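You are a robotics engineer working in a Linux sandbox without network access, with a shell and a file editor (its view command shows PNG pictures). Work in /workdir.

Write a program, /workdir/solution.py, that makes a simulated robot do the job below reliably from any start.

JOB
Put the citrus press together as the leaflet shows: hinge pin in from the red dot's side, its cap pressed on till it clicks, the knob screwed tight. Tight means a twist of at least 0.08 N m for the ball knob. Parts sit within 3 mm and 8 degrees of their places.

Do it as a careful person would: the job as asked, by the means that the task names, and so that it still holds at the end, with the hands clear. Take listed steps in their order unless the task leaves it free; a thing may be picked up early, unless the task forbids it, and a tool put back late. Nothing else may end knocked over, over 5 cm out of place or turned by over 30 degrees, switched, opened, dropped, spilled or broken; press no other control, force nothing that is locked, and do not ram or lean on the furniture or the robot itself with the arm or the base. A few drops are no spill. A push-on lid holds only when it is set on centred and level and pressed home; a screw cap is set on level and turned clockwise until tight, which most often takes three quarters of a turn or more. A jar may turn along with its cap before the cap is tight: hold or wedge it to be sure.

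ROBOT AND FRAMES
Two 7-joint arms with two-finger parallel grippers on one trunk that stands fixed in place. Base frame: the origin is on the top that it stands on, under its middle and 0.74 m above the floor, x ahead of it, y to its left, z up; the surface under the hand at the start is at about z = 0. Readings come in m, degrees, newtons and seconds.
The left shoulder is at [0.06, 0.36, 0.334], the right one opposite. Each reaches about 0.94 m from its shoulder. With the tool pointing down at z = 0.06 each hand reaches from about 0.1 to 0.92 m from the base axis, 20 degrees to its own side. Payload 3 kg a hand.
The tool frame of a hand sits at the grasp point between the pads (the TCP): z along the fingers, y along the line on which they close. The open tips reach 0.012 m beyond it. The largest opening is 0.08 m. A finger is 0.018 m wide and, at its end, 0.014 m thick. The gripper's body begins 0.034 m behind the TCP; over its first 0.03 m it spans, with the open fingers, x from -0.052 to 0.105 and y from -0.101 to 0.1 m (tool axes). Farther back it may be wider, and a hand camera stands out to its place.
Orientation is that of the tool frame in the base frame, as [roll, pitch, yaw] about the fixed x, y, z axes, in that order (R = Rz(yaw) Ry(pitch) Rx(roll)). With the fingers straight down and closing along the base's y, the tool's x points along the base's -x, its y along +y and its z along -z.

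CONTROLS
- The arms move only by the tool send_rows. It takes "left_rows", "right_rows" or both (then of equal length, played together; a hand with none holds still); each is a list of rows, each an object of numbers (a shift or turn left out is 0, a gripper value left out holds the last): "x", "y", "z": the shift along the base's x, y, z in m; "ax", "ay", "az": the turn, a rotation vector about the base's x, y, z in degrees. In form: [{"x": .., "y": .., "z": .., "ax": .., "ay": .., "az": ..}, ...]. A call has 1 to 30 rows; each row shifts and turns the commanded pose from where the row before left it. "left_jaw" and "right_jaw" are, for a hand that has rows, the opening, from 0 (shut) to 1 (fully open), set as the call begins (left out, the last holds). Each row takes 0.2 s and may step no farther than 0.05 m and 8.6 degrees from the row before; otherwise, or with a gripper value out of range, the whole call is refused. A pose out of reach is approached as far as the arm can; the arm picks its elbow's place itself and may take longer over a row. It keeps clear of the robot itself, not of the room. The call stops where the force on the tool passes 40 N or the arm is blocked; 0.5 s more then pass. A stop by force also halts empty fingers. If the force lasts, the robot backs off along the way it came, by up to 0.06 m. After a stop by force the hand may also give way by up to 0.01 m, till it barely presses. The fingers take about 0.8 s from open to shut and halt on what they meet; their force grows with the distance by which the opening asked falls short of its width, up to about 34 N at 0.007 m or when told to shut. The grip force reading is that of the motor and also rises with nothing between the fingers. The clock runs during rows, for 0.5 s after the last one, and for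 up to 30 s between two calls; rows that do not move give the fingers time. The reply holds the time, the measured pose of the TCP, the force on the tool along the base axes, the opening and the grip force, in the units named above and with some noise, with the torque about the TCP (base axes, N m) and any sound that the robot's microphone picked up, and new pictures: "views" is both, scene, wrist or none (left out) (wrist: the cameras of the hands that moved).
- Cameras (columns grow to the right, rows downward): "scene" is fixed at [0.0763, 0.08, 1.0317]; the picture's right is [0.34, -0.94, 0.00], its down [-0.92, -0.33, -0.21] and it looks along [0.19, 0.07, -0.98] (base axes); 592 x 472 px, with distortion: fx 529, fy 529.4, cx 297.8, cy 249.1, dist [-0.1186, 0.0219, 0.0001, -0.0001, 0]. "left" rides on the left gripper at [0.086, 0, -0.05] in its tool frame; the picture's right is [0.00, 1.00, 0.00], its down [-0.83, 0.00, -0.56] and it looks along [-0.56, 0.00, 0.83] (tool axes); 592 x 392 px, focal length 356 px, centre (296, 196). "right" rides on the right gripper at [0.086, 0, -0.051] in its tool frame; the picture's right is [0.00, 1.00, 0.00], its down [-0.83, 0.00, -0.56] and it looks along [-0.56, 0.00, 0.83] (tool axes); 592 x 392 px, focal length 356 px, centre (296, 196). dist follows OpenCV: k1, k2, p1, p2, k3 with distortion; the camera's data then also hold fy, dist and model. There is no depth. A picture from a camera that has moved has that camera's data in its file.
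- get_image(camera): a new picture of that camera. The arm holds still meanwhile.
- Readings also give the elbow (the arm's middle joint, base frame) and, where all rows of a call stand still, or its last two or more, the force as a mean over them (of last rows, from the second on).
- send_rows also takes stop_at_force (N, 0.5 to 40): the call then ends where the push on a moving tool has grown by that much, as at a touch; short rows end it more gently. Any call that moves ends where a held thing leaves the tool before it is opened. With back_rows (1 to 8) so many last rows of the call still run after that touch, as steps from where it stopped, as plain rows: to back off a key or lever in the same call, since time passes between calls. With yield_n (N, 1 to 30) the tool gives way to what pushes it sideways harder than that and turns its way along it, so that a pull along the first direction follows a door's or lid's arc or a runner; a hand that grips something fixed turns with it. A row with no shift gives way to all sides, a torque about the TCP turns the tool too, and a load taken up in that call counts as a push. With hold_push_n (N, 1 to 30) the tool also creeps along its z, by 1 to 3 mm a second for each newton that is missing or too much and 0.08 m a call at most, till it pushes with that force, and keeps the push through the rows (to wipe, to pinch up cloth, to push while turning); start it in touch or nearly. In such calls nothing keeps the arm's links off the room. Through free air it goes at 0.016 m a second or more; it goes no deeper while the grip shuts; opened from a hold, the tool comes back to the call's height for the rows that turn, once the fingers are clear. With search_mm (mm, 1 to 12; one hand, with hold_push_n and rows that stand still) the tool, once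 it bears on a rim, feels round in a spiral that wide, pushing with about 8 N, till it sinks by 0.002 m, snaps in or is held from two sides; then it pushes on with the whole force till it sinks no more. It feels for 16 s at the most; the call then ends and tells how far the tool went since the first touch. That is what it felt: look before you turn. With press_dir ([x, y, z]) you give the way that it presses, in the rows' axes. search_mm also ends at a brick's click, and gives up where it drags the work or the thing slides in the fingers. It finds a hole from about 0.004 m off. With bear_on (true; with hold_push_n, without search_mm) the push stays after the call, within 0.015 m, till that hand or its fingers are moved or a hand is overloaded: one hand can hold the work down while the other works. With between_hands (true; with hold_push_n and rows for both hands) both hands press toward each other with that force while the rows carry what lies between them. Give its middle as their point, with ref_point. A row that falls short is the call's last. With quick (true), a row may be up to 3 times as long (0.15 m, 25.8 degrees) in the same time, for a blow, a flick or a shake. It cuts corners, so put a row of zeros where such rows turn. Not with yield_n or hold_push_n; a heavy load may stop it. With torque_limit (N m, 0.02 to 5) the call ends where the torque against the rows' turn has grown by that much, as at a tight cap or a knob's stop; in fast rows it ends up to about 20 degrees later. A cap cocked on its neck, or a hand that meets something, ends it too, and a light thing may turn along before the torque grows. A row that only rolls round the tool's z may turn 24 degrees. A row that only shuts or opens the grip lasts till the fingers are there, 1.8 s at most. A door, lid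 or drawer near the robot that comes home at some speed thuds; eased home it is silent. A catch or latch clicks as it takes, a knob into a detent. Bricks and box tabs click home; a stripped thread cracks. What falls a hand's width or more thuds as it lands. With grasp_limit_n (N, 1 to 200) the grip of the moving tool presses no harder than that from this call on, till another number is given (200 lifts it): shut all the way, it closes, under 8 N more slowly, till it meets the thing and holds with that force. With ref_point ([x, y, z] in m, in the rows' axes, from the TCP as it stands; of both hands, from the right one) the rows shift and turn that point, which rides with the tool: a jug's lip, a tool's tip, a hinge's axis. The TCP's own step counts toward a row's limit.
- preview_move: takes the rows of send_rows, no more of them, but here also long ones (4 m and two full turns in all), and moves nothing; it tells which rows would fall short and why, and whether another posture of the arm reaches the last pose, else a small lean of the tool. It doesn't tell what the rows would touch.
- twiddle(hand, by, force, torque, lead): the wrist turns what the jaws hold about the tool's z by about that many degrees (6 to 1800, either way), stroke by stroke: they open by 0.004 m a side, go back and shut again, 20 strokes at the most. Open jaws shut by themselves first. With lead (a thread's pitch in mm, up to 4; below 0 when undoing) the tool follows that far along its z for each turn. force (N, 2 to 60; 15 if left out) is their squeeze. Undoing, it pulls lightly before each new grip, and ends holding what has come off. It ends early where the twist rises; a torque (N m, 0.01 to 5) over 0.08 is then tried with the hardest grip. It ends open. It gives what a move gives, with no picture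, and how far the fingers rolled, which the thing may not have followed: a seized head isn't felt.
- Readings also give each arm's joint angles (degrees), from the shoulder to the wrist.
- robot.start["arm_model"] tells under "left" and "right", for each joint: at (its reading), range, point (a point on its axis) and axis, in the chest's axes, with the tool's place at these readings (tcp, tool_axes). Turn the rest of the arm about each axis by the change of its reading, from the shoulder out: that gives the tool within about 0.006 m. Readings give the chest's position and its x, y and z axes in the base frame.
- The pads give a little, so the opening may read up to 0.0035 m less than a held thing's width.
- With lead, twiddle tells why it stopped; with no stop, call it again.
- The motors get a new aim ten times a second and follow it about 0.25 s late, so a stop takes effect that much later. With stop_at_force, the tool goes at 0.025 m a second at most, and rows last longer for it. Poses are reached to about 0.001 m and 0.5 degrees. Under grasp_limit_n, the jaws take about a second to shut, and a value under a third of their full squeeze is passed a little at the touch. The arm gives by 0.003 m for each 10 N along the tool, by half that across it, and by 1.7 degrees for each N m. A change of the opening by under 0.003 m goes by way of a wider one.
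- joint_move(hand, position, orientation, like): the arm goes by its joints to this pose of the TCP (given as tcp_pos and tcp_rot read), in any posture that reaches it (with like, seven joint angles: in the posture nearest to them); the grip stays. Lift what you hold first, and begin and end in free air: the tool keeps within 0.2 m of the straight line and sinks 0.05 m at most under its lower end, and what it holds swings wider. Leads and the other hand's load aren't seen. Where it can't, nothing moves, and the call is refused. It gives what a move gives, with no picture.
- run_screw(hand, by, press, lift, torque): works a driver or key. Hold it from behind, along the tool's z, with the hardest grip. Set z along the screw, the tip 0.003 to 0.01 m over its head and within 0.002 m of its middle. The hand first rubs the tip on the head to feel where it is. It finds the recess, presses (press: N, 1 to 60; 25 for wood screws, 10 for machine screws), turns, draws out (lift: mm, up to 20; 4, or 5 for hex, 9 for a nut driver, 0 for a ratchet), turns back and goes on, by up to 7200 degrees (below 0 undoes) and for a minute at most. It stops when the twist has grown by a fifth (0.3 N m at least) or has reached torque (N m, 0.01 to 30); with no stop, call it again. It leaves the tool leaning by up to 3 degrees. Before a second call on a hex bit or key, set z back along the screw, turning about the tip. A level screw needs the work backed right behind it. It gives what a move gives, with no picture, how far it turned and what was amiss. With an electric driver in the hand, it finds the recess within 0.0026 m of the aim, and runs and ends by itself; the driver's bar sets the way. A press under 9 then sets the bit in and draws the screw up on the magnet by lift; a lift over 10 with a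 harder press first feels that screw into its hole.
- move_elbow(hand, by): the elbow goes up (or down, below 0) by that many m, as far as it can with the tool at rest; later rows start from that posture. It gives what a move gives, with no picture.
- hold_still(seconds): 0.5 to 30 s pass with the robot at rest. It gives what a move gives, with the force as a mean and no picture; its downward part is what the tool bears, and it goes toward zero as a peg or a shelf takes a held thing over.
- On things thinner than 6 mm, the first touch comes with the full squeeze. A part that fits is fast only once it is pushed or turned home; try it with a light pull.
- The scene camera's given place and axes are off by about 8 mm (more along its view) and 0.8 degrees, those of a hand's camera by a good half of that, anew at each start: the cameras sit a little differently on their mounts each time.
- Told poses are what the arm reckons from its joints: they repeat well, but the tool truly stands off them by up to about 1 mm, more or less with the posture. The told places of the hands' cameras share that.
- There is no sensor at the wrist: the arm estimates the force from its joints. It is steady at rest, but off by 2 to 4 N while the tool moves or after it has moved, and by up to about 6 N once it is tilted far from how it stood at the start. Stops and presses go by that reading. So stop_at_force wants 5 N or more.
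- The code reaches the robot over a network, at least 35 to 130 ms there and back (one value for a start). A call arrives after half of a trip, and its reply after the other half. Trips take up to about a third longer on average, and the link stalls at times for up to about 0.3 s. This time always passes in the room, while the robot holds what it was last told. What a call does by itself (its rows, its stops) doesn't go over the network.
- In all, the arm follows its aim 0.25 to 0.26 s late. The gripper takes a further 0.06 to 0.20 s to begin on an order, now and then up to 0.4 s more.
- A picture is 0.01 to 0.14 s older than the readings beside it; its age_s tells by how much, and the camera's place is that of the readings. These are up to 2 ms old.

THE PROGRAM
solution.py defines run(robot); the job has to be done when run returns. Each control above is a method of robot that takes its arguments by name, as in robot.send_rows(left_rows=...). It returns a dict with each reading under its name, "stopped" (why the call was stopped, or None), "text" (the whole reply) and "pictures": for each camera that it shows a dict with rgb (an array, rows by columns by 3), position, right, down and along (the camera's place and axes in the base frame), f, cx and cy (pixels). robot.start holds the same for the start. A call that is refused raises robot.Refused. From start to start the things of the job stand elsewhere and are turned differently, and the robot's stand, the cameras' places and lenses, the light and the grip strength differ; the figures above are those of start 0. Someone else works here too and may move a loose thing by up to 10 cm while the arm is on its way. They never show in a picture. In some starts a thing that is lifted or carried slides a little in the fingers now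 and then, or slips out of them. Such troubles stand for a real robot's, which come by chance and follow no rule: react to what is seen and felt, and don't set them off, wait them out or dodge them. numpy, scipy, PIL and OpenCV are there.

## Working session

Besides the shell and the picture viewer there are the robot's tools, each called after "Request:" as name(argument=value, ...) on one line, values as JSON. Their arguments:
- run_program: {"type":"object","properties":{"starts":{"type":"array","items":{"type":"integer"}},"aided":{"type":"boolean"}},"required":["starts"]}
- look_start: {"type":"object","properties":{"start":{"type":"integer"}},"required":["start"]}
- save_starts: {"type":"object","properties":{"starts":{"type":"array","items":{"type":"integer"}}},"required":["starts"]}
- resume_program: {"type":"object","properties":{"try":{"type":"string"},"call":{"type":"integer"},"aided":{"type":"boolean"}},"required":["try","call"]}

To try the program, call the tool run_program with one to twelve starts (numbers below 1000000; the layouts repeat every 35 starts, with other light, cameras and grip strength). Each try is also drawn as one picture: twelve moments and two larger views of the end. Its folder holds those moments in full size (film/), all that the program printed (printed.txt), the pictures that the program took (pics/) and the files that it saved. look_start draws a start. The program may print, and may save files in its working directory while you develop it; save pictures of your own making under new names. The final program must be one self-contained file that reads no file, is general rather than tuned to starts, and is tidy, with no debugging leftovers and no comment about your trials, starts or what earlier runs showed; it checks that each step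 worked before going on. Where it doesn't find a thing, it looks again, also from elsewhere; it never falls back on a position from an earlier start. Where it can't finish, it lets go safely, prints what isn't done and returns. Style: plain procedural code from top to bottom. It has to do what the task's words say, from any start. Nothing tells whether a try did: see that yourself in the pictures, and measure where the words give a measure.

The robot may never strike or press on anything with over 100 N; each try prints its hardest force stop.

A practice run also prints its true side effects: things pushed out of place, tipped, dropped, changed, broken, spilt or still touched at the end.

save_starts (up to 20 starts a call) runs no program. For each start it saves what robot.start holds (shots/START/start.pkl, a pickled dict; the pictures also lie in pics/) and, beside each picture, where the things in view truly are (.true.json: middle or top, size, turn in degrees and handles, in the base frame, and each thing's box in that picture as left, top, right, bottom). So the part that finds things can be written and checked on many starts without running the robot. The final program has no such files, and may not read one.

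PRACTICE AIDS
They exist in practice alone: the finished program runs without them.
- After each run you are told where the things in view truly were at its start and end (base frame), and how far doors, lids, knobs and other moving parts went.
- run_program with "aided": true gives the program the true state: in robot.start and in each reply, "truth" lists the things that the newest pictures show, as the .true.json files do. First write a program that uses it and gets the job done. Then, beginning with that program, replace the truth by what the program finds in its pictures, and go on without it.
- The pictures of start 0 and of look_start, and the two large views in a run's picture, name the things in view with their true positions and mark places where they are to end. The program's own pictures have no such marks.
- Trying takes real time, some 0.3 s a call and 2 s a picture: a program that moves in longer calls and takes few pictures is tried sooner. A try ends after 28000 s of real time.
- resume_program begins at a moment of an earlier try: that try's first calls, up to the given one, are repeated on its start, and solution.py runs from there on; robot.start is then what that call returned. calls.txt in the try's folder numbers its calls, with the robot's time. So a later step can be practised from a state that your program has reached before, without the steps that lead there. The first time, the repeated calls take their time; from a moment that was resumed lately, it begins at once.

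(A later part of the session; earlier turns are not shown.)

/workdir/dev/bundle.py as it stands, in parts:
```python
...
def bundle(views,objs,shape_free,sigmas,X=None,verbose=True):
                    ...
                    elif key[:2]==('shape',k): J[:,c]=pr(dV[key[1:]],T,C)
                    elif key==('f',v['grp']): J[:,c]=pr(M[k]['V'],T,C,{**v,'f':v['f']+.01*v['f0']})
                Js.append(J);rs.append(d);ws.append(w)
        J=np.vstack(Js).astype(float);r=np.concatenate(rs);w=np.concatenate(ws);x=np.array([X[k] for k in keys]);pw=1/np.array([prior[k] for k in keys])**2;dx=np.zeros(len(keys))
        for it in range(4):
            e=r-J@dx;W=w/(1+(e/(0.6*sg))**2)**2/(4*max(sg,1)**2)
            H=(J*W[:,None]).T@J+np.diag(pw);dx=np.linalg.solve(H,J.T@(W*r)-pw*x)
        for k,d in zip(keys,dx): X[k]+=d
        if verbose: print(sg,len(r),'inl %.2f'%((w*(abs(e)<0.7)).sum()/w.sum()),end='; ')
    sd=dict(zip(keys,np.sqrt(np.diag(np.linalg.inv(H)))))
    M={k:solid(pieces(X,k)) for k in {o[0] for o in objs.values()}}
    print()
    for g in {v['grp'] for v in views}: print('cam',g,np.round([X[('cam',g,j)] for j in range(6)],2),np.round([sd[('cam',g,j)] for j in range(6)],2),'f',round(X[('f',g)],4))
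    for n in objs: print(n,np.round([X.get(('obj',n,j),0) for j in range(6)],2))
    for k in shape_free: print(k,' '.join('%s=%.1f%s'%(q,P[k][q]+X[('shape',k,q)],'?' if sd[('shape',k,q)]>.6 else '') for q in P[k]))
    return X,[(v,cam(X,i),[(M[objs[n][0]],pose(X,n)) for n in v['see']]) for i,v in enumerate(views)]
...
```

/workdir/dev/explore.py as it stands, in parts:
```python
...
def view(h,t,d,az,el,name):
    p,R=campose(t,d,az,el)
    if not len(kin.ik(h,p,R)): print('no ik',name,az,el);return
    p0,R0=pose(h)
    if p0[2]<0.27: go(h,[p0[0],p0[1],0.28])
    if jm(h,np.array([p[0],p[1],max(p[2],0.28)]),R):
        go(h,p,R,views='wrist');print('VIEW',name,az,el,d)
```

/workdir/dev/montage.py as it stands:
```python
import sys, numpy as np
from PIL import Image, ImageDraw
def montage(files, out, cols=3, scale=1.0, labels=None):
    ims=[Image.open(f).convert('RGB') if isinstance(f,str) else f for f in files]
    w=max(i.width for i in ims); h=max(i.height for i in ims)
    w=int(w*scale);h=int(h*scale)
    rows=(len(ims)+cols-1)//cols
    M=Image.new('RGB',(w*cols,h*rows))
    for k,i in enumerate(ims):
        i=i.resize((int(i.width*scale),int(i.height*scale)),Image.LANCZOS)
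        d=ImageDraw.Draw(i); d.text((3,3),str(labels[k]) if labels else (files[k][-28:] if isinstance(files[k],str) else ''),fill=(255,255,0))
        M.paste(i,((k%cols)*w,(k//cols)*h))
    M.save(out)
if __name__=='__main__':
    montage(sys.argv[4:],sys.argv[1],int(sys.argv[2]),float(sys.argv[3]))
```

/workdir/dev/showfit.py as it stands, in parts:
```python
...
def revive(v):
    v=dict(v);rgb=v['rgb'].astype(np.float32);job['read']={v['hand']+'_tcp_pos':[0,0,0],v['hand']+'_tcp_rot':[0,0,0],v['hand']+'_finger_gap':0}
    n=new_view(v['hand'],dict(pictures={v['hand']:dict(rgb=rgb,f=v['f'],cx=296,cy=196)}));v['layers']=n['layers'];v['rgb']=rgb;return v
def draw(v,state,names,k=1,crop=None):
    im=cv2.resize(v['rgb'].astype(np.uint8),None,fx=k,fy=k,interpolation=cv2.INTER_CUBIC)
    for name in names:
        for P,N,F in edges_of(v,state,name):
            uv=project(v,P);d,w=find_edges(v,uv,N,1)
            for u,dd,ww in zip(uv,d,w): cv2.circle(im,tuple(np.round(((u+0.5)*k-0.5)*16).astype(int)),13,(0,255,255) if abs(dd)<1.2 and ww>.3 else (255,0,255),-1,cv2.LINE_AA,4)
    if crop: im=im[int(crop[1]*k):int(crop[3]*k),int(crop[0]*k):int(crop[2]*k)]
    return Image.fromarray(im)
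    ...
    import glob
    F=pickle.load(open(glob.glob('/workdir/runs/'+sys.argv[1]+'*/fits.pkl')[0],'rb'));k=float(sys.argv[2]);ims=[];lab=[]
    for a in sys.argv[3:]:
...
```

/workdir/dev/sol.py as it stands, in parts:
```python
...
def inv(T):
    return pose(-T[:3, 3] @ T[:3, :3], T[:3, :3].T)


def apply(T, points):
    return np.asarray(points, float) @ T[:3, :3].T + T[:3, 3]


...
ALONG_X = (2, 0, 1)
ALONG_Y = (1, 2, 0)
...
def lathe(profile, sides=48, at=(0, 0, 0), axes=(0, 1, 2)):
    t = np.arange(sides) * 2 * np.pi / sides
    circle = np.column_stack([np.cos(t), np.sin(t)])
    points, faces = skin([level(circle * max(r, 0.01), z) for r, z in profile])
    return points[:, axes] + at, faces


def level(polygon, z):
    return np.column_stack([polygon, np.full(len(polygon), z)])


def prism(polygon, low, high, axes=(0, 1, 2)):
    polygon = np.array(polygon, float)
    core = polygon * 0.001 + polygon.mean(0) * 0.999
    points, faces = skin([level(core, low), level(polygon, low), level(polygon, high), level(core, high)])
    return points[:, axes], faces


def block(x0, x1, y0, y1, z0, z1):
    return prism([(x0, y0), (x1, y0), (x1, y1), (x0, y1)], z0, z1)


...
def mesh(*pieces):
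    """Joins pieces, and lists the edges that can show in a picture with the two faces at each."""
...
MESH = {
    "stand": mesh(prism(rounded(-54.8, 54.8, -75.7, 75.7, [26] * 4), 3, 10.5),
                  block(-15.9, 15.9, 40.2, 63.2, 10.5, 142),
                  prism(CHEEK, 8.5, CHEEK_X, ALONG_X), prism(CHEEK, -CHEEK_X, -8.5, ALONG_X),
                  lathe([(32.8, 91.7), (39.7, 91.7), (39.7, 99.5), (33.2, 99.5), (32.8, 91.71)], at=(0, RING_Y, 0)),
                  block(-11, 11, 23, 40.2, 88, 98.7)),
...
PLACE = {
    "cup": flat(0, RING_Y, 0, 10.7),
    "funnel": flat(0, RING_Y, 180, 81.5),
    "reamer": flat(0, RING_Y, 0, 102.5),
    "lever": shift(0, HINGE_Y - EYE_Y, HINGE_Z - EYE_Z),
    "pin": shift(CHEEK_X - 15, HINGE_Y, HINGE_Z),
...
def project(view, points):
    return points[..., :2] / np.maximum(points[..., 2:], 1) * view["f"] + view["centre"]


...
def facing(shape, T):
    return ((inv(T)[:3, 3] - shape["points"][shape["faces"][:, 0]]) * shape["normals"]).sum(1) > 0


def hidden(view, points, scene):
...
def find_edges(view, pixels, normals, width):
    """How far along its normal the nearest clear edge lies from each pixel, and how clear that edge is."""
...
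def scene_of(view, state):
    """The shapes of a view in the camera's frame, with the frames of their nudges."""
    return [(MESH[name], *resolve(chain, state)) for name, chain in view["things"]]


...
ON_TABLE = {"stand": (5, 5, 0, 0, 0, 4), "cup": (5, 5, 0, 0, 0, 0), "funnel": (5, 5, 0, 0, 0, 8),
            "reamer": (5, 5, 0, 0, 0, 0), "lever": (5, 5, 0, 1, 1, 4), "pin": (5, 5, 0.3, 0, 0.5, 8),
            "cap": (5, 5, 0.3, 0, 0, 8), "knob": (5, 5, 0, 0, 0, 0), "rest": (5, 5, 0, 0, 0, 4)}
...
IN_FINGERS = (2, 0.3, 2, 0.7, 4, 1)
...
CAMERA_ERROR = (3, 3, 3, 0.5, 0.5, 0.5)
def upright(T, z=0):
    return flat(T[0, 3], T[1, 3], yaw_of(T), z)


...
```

View /workdir/dev/m1.png

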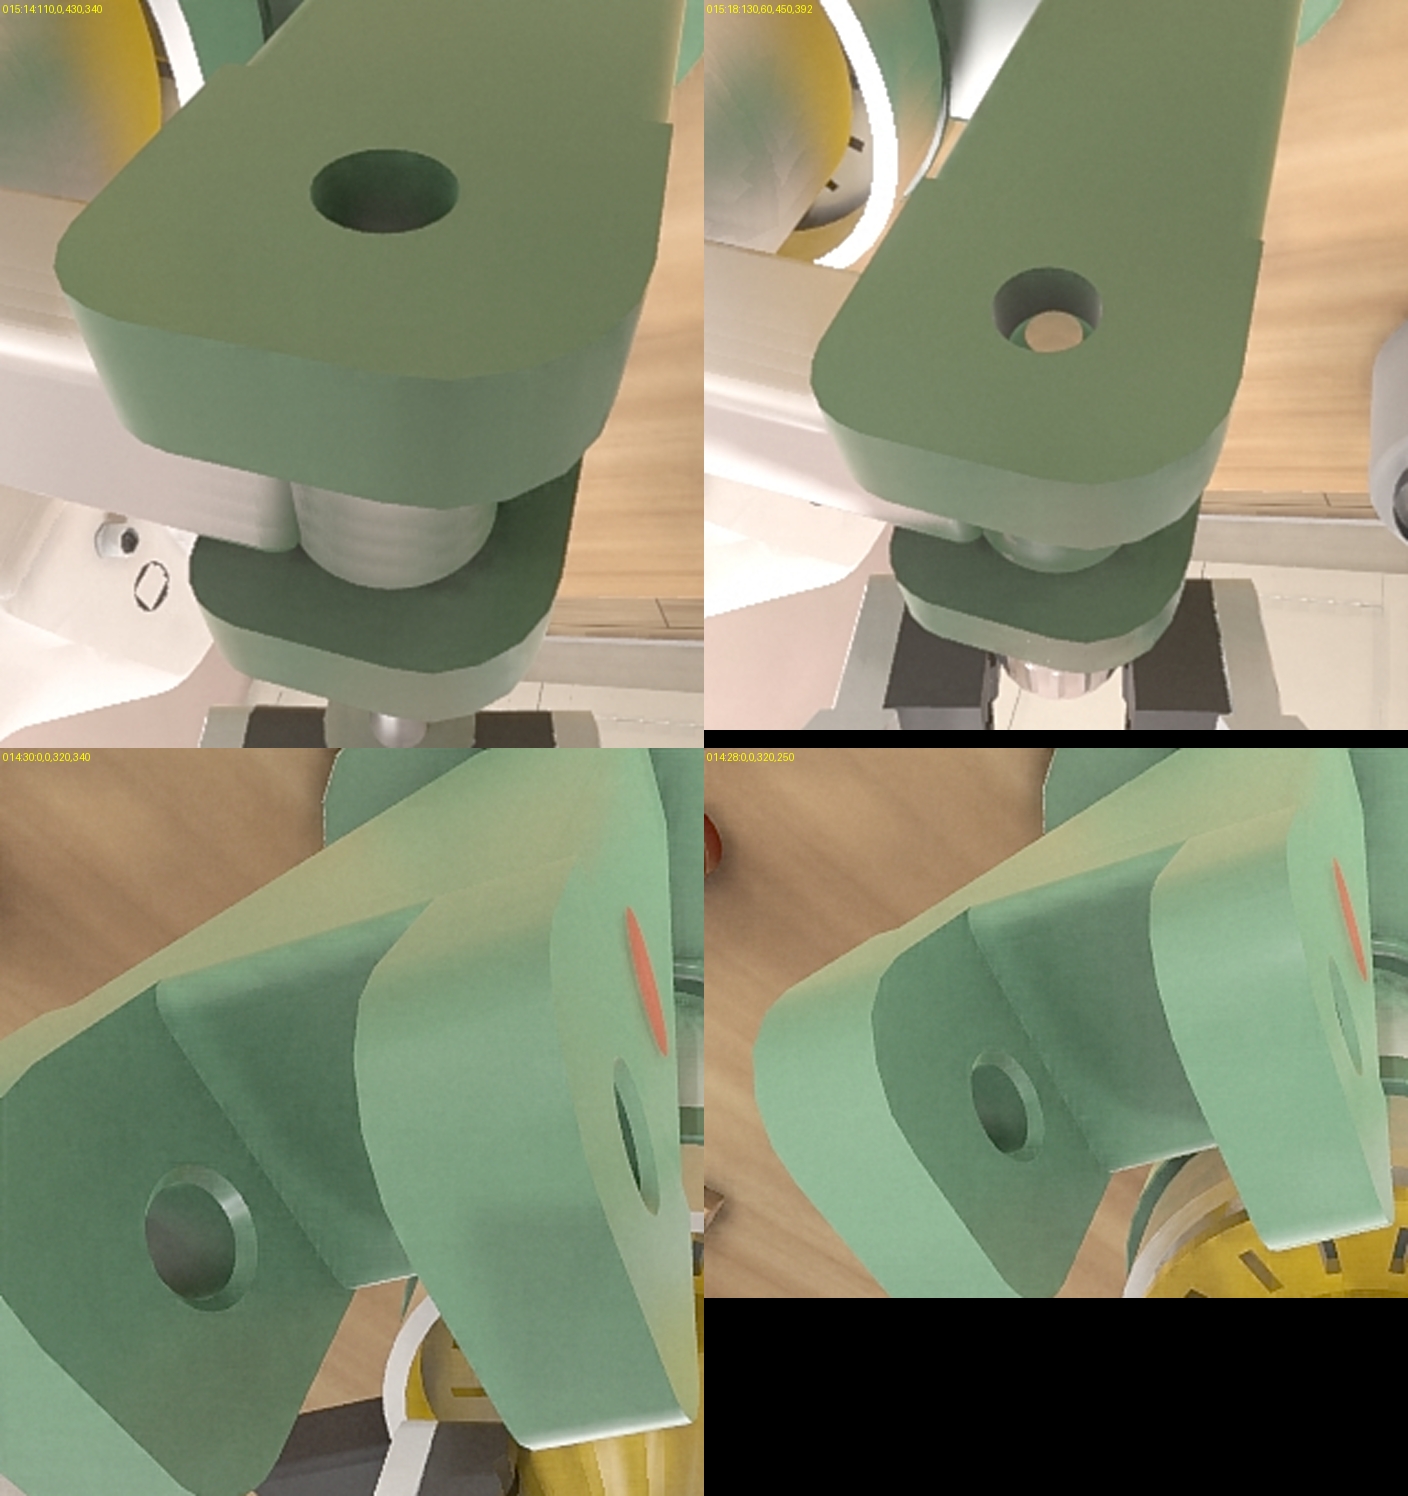

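```bash
cd /workdir/dev && cat > refine.py <<'EOF'
"""Joint fit of shape parameters over logged views."""
import sys,pickle,glob
import sol
from sol import *
from showfit import revive,draw
from montage import montage
def rounded(x0, x1, y0, y1, radii):
    corners = []
    for i, (x, y, sx, sy) in enumerate([(x1, y1, 1, 1), (x0, y1, -1, 1), (x0, y0, -1, -1), (x1, y0, 1, -1)]):
        r = radii[i]
        t = (i + np.linspace(0, 1, 5 if r else 1)) * np.pi / 2
        corners.append(np.column_stack([x + r * (np.cos(t) - sx), y + r * (np.sin(t) - sy)]))
    return np.vstack(corners)
def disc(r,at,axes=(0,1,2)): return lathe([(0,-.02),(r,0),(0,.02)],24,at,axes)
def stand(p):
    ck=rounded(p['cy0'],p['cy1'],p['cz0'],p['cz1'],[p['cr'],p['cr'],0,0]);c=p['cx']
    base=lambda d,z: level(rounded(-p['bx']+d,p['bx']-d,-p['by']+d,p['by']-d,[p['br']-d]*4),z)
    return [prism(rounded(-p['bx'],p['bx'],-p['by'],p['by'],[p['br']]*4),p['b0'],p['b1']),
        prism(rounded(-p['kx'],p['kx'],p['ky0'],p['ky1'],[p['kr']]*4),12,p['kz']),
        prism(ck,p['ci'],c,ALONG_X),prism(ck,-c,-p['ci'],ALONG_X),
        lathe([(p['ri0'],p['r0']),(p['ro'],p['r0']),(p['ro'],p['r1']),(p['ri'],p['r1']),(p['ri0'],p['r0']+.01)],at=(0,p['ry'],0)),
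        block(-p['ax'],p['ax'],23,41,p['a0'],p['a1']),
        disc(p['h1'],(c+.03,p['hy'],p['hz']),ALONG_X),disc(p['h2'],(-c-.03,p['hy'],p['hz']),ALONG_X),disc(p['h1'],(-p['ci']+.03,p['hy'],p['hz']),ALONG_X),
        disc(p['dr'],(p['dx'],p['dy'],p['dz'])),disc(p['er'],(p['ex'],p['ey'],p['ez']),ALONG_X)]
def lever(p):
    return [prism(rounded(-p['w'],p['w'],p['z0'],p['z1'],[p['f']]*4)[:,::-1],p['y0'],p['y1'],(1,2,0)) if 0 else block(-p['w'],p['w'],p['y0'],p['y1'],p['z0'],p['z1']),
        lathe([(0,-p['ew']),(p['er'],-p['ew']),(p['er'],p['ew']),(0,p['ew'])],24,(0,p['ey'],p['ez']),ALONG_X),
        lathe([(0,0),(p['d0'],0),(p['d1'],7),(p['d2'],14),(p['d3'],21),(p['d4'],28),(p['d5'],35),(p['d5']-3,37)],at=(0,20.6,0)),
        lathe([(p['sr'],p['z1']),(p['sr'],p['sz']),(0,p['sz'])],16,(0,p['sy'],0))]
def pin(p): return [lathe([(0,p['t']),(p['tr'],p['t']),(p['r'],p['t1']),(p['r'],15),(p['hr'],15),(p['hr'],p['e']),(0,p['e'])],32,axes=ALONG_X)]
def cup(p): return [lathe([(0,0),(p['r0'],0),(p['r1'],p['h']),(p['i1'],p['h']),(p['i0'],p['f']),(0,p['f'])])]
def pad(p): return [prism(rounded(p['z0'],p['z1'],-p['x'],p['x'],[p['r'],0,0,p['r']]),p['y0'],p['y1'],ALONG_Y)]
def cap(p): return [lathe([(0,-p['l']),(p['r'],-p['l']),(p['r'],p['l']),(p['i'],p['l']),(p['i'],-2),(0,-2)],32,axes=ALONG_X)]
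def knob(p): return [lathe([(0,0),(p['n'],0),(p['n'],p['nz'])]+[(p['r']*np.cos(t),p['z']+p['r']*np.sin(t)) for t in np.radians(np.linspace(-34,90,11))],32)]
SH=dict(stand=(stand,dict(bx=54.8,by=75.7,br=26,b0=3,b1=10.5,kx=16,ky0=40,ky1=63.5,kr=2.5,kz=142,cy0=39,cy1=64,cz0=138,cz1=160,cr=7.5,ci=8.5,cx=16.4,ri0=32.8,ri=33.2,ro=39.7,r0=91.7,r1=99.5,ry=-16,ax=11,a0=88,a1=98.7,h1=4.2,h2=3.3,hy=51.6,hz=149,dr=5,dx=37.5,dy=52,dz=12.2,er=5,ex=16.6,ey=51.6,ez=130)),
 lever=(lever,dict(w=7.8,y0=-94.3,y1=83,z0=36.7,z1=48.8,ew=8,er=6.4,ey=88.2,ez=43,d0=28.4,d1=28.4,d2=28.2,d3=26.2,d4=22.3,d5=16,sr=2.7,sz=61.7,sy=-83.2)),
 pin=(pin,dict(t=-27,tr=1.8,r=3,t1=-25,hr=8,e=26.8)),cup=(cup,dict(r0=26.5,r1=28.2,h=61.5,i1=25.1,i0=23.5,f=3)),pad=(pad,dict(z0=-5.6,z1=11.8,x=8.8,r=5.5,y0=0,y1=9)),
 cap=(cap,dict(l=6.7,r=7.8,i=3.6)),knob=(knob,dict(n=9.3,nz=5.8,r=13.6,z=15.9)))
def outline2(view,shape,T,others,step=3.5):
    a,b=facing(shape,T)[shape['sides'].T];E=shape['edges'][(a!=b)|(a&shape['crease'])];V=apply(T,shape['points']);E=E[(V[E][:,:,2]>15).all(1)];ends=V[E]
    run=project(view,ends[:,1])-project(view,ends[:,0]);L=np.linalg.norm(run,axis=1)+1e-9;m=np.arange(step/2,L.sum(),step);e=np.searchsorted(np.cumsum(L),m);sh=((np.cumsum(L)[e]-m)/L[e])[:,None]
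    P=ends[e,0]*sh+ends[e,1]*(1-sh);uv=project(view,P);k=np.flatnonzero((uv>4).all(1)&(uv<view['size']-5).all(1));k=k[~hidden(view,P[k],[(shape,T),*others])]
    return P[k],(run[e,::-1]*[1,-1]/L[e,None])[k],E[e][k],sh[k]
def bundle(views,names,spread,free,widths,state=None,P=None):
    keys=list(spread);state={k:np.array((state or {}).get(k,np.zeros(6)),float) for k in keys};P=P or {n:dict(SH[n][1]) for n in SH}
    pk=[(n,q) for n in free for q in P[n]];stiff=np.concatenate([1/np.maximum(np.concatenate([spread[k] for k in keys]),1e-3)**2,np.full(len(pk),1/1.5**2)]);N=6*len(keys)
    for width in widths:
        for n in free: MESH[n]=mesh(*SH[n][0](P[n]))
        dV={(n,q):(np.vstack([p for p,_ in SH[n][0]({**P[n],q:P[n][q]+.01})])-MESH[n]['points'])/.01 for n,q in pk};blocks=[]
        for v in views:
            sc=scene_of(v,state)
            for i,(shape,T,frames) in enumerate(sc):
                n=v['things'][i][0]
                if n not in names: continue
                others=[o[:2] for k,o in enumerate(sc) if k!=i and {n,v['things'][k][0]}!={'pad','finger'} and v['things'][k][0]!='pad']
                pts,nr,E,sh=outline2(v,shape,T,others)
                if len(pts)<5: continue
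                wd=min(width,max(1,width*120/np.median(pts[:,2])))
                miss,w=find_edges(v,project(v,pts),nr,wd);pull=np.column_stack([nr,-(nr*pts[:,:2]).sum(1)/pts[:,2]])*v['f']/pts[:,2:];cols=[];J=[]
                for k,F in frames.items():
                    if k in spread:
                        J.append(np.hstack([pull@F[:3,:3],np.radians(np.cross(pts-F[:3,3]-F[:3,:3]@state[k][:3],pull))@F[:3,:3]]));cols+=range(6*keys.index(k),6*keys.index(k)+6)
                for c,(m,q) in enumerate(pk):
                    if m==n: d=dV[m,q];J.append((((d[E[:,0]]*sh+d[E[:,1]]*(1-sh))@T[:3,:3].T)*pull).sum(1)[:,None]);cols.append(N+c)
                blocks.append((np.hstack(J),np.array(cols),miss,w,wd))
        x=np.concatenate([state[k] for k in keys]+[[P[n][q]-SH[n][1][q] for n,q in pk]]);dx=np.zeros(len(x))
        for _ in range(4):
            H=np.diag(stiff);g=-stiff*x
            for J,c,miss,w,wd in blocks:
                t=w/(1+((miss-J@dx[c])/(.7*wd))**2)**2/(2*wd)**2;H[np.ix_(c,c)]+=(J.T*t)@J;g[c]+=J.T@(t*miss)
            dx=np.linalg.solve(H,g)
        x+=dx;state=dict(zip(keys,x[:N].reshape(-1,6)))
        for (n,q),d in zip(pk,x[N:]): P[n][q]=SH[n][1][q]+d
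    sd=np.sqrt(np.diag(np.linalg.inv(H)))[N:]
    print('inl %.2f'%(sum((w*(abs(m-J@dx[c])<.8)).sum() for J,c,m,w,_ in blocks)/sum(len(b[3]) for b in blocks)))
    for n in free:
        MESH[n]=mesh(*SH[n][0](P[n]));print(n,' '.join('%s=%.2f%s'%(q,P[n][q],'?' if s>.4 else '') for (m,q),s in zip(pk,sd) if m==n))
    return state,P
def load(run): return pickle.load(open(glob.glob('/workdir/runs/'+run+'*/fits.pkl')[0],'rb'))
EOF
cat > t_ref1.py <<'EOF'
from refine import *
A,B=load('014_start12'),load('015_start12');cp=pickle.load(open('/workdir/runs/014_start12/cp_lever_done.pkl','rb'))
S=upright(cp['at']['stand']);views=[];spread={'S':(3,3,0,0,0,2),'Lleft':CAMERA_ERROR,'Lright':CAMERA_ERROR}
spread.update({'m'+n:(1,1,1,.5,.5,2*(n in('funnel','lever'))) for n in PLACE})
def add(v,st,tag,loose=False):
    v=revive(v);eye=['L'+v['hand'],cp['eye'][v['hand']]];k='v%d'%len(views);spread[k]=(.35,.35,.35,.05,.05,.05);room=eye+[k,inv(v['tool'])];th=[]
    sk=['S']
    if loose: spread[k+'s']=(1,1,0,0,0,1);sk.append(k+'s')
    for n,ch in v['things']:
        if n in('pad','finger'): th.append((n,eye+ch[2:]))
        elif n=='stand': th.append((n,room+[S]+sk))
        elif len(ch)==4: spread[k+n]=IN_FINGERS;th.append((n,eye+[k+n,ch[3]]))
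        elif len(ch)==8:
            th.append((n,room+[S]+sk+[PLACE[n],'m'+n]+([k+n] if loose and n=='lever' else [])));
            if loose and n=='lever': spread[k+n]=(.5,.5,.5,.3,.3,.3)
        else: spread['t'+n]=ON_TABLE[n];th.append((n,room+[T0.setdefault(n,ch[4]),'t'+n]))
    v['things']=th;v['tag']=tag;views.append(v)
T0={}
for F,idx,r in((A,[0,11,1,2,5,7,9,10,26,28,30,31]+list(range(32,len(A))),'a'),(B,range(len(B)),'b')):
    last=None
    for i in idx:
        for v in F[i][0]:
            if last is not None and np.array_equal(last,v['rgb']): continue
            last=v['rgb'];add(v,F[i][5][0],r+str(i),r=='b' and i>12)
print(len(views))
free=['stand','lever','pin','cup','pad'];names=free+['funnel','reamer']
st,P=bundle(views,names,spread,free,(10,8,6,5,4,3,2,1.5,1,1))
for k in('S','Lleft','Lright','mcup','mfunnel','mreamer','mlever'): print(k,np.round(st[k],2))
pickle.dump((st,P),open('X2.pkl','wb'))
sel=[v for v in views if v['tag'] in sys.argv[1:]][:12]
montage([draw(v,st,names) for v in sel],'m1.png',3,1,[v['tag'] for v in sel])
EOF
time python3 t_ref1.py a7 a30 a32 a35 a37 a39 a41 b5 b9 b13 b17 b21
```

```text
36
inl 0.68
stand bx=54.83 by=75.93 br=27.72 b0=3.41 b1=9.73 kx=16.34 ky0=40.19 ky1=63.99 kr=1.72 kz=140.44 cy0=37.91 cy1=64.07 cz0=138.21 cz1=160.25 cr=8.80 ci=8.56 cx=16.51 ri0=32.80? ri=32.13 ro=39.99 r0=92.25 r1=99.45 ry=-15.91 ax=11.75 a0=89.07 a1=98.69 h1=4.17 h2=3.33 hy=52.08 hz=149.24 dr=5.37 dx=36.01 dy=52.08 dz=12.17? er=5.56 ex=16.94 ey=52.35 ez=128.99?
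lever w=7.72 y0=-93.91 y1=84.12 z0=36.72 z1=49.00 ew=7.85 er=7.06 ey=88.05 ez=42.74 d0=29.03 d1=28.92 d2=29.11 d3=28.02 d4=22.32? d5=16.00? sr=1.83 sz=62.05? sy=-82.40
pin t=-27.22 tr=1.80 r=3.03 t1=-25.49 hr=7.87 e=25.90
cup r0=25.72 r1=28.07 h=61.64 i1=24.96 i0=22.93 f=3.67?
pad z0=-5.18 z1=12.19 x=8.70 r=4.34 y0=-0.01 y1=9.42
S [-0.2  0.8  0.   0.  -0.  -0. ]
Lleft [ 0.07  0.62 -0.03  0.01  0.03  0.11]
Lright [ 0.05  0.78 -0.    0.04 -0.    0.07]
mcup [-0.54  0.21  1.57  0.14 -0.15 -0.  ]
mfunnel [ 0.06 -1.01  0.29 -0.14  0.1   0.97]
mreamer [-0.16  1.12  0.27 -0.05  0.03 -0.  ]
mlever [0.31 0.26 0.31 0.02 0.04 0.27]
real	0m25.672s
user	0m45.576s
sys	0m1.937s
```

View /workdir/dev/m1.png

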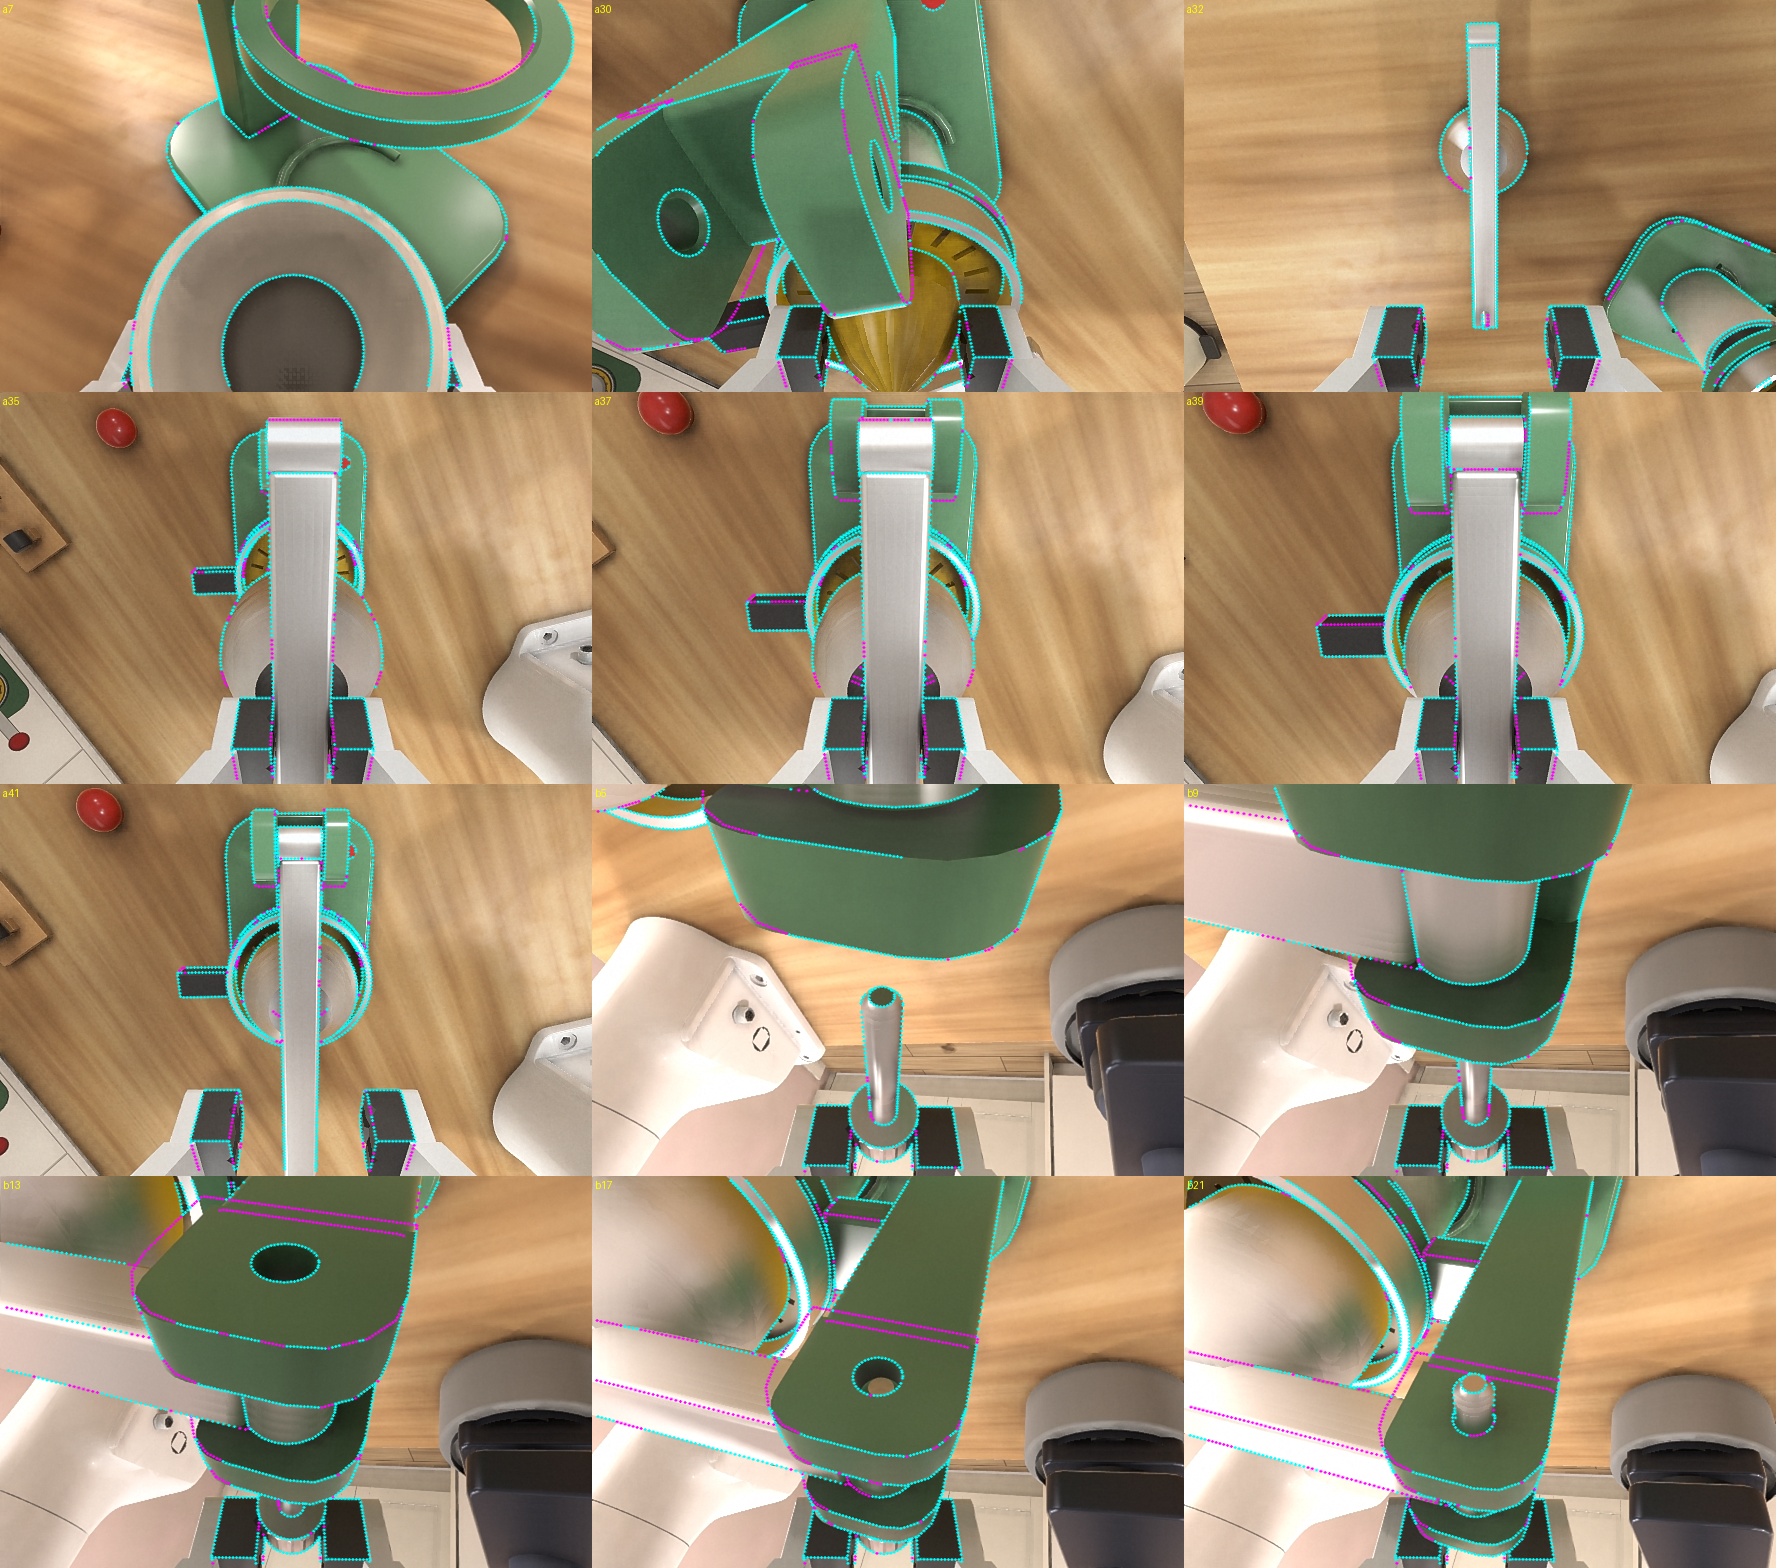

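```bash
cd /workdir/dev && python3 - <<'EOF'
s=open('refine.py').read()
s=s.replace("ck=rounded(p['cy0'],p['cy1'],p['cz0'],p['cz1'],[p['cr'],p['cr'],0,0]);c=p['cx']","ck=[(p['y%d'%i],p['z%d'%i]) for i in range(10)];c=p['cx']")
s=s.replace("SH=dict(stand=(stand,dict(bx=54.8,by=75.7,br=26,b0=3,b1=10.5,kx=16,ky0=40,ky1=63.5,kr=2.5,kz=142,cy0=39,cy1=64,cz0=138,cz1=160,cr=7.5,ci=8.5,cx=16.4,ri0=32.8,ri=33.2,ro=39.7,r0=91.7,r1=99.5,ry=-16,ax=11,a0=88,a1=98.7,h1=4.2,h2=3.3,hy=51.6,hz=149,dr=5,dx=37.5,dy=52,dz=12.2,er=5,ex=16.6,ey=51.6,ez=130))",
"CK=[(64,138),(64,152),(62.3,156.6),(58.8,159.4),(54.5,160.2),(45,160.2),(41.3,159),(38.6,155.8),(38,152),(39.7,138)]\nSH=dict(stand=(stand,dict(bx=54.8,by=75.9,br=27.7,b0=3.2,b1=9.7,kx=16.3,ky0=40.1,ky1=64,kr=2,kz=141,**{c+str(i):v for i,q in enumerate(CK) for c,v in zip('yz',q)},ci=8.5,cx=16.5,ri0=32.5,ri=33.2,ro=40,r0=92,r1=99.5,ry=-16,ax=11.7,a0=89,a1=98.7,h1=4.2,h2=3.3,hy=52,hz=149.2,dr=5.4,dx=36,dy=52,dz=12.2,er=5.5,ex=16.8,ey=52,ez=129))")
s=s.replace("w=7.8,y0=-94.3,y1=83,z0=36.7,z1=48.8,ew=8,er=6.4,ey=88.2,ez=43,d0=28.4,d1=28.4,d2=28.2,d3=26.2,d4=22.3,d5=16,sr=2.7,sz=61.7,sy=-83.2","w=7.75,y0=-94,y1=83,z0=36.8,z1=49,ew=7.9,er=7,ey=88,ez=43,d0=29,d1=29,d2=28.8,d3=27,d4=22.3,d5=16,sr=2.7,sz=61.7,sy=-83.2")
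s=s.replace("z0=-5.6,z1=11.8,x=8.8,r=5.5,y0=0,y1=9","z0=-5.2,z1=12.1,x=8.7,r=4.5,y0=0,y1=9.3").replace("r0=26.5,r1=28.2,h=61.5,i1=25.1,i0=23.5,f=3","r0=26,r1=28,h=61.8,i1=25,i0=23,f=3.5")
open('refine.py','w').write(s)
s=open('t_ref1.py').read().replace("(10,8,6,5,4,3,2,1.5,1,1)","(8,6,5,4,3,3,2,2,1.5,1.5,1,1,1)")
open('t_ref1.py','w').write(s)
EOF
time python3 t_ref1.py a28 a30 a39 b5 b7 b9 b13 b15 b21
```

```text
36
inl 0.70
stand bx=54.83 by=75.93 br=27.80 b0=3.46 b1=9.74 kx=16.34 ky0=40.16 ky1=63.97 kr=1.73 kz=140.45 y0=64.08 z0=137.95? y1=64.01 z1=152.02 y2=62.70 z2=156.21 y3=59.14 z3=159.62 y4=55.13 z4=160.22 y5=44.44 z5=160.25 y6=42.18 z6=159.40 y7=40.11 z7=156.78 y8=39.97 z8=152.43? y9=40.06 z9=137.69 ci=8.55 cx=16.50 ri0=32.51? ri=32.12 ro=39.99 r0=92.25 r1=99.45 ry=-15.93 ax=11.77 a0=89.10 a1=98.65 h1=4.17 h2=3.33 hy=52.06 hz=149.22 dr=5.38 dx=35.98 dy=52.06 dz=12.19? er=5.58 ex=16.88 ey=52.18? ez=128.47?
lever w=7.73 y0=-93.89 y1=83.41 z0=36.80 z1=49.01 ew=7.92 er=7.05 ey=88.15 ez=42.67 d0=29.06 d1=28.95 d2=29.13 d3=28.04 d4=22.39? d5=16.00? sr=1.84 sz=62.06? sy=-82.41
pin t=-27.21 tr=1.80 r=3.03 t1=-25.49 hr=7.87 e=25.90
cup r0=25.71 r1=28.05 h=61.83 i1=24.94 i0=22.89 f=3.99?
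pad z0=-5.17 z1=12.18 x=8.70 r=4.31 y0=-0.01 y1=9.42
S [-0.21  0.81  0.    0.   -0.   -0.01]
Lleft [ 0.07  0.62 -0.03  0.01  0.03  0.11]
Lright [ 0.05  0.78 -0.01  0.04 -0.    0.07]
mcup [-0.52  0.17  1.37  0.11 -0.15 -0.  ]
mfunnel [ 0.06 -0.98  0.29 -0.12  0.1   0.96]
mreamer [-0.15  1.08  0.26 -0.07  0.04  0.  ]
mlever [0.29 0.23 0.22 0.12 0.08 0.31]
real	0m30.595s
user	0m55.463s
sys	0m2.531s
```

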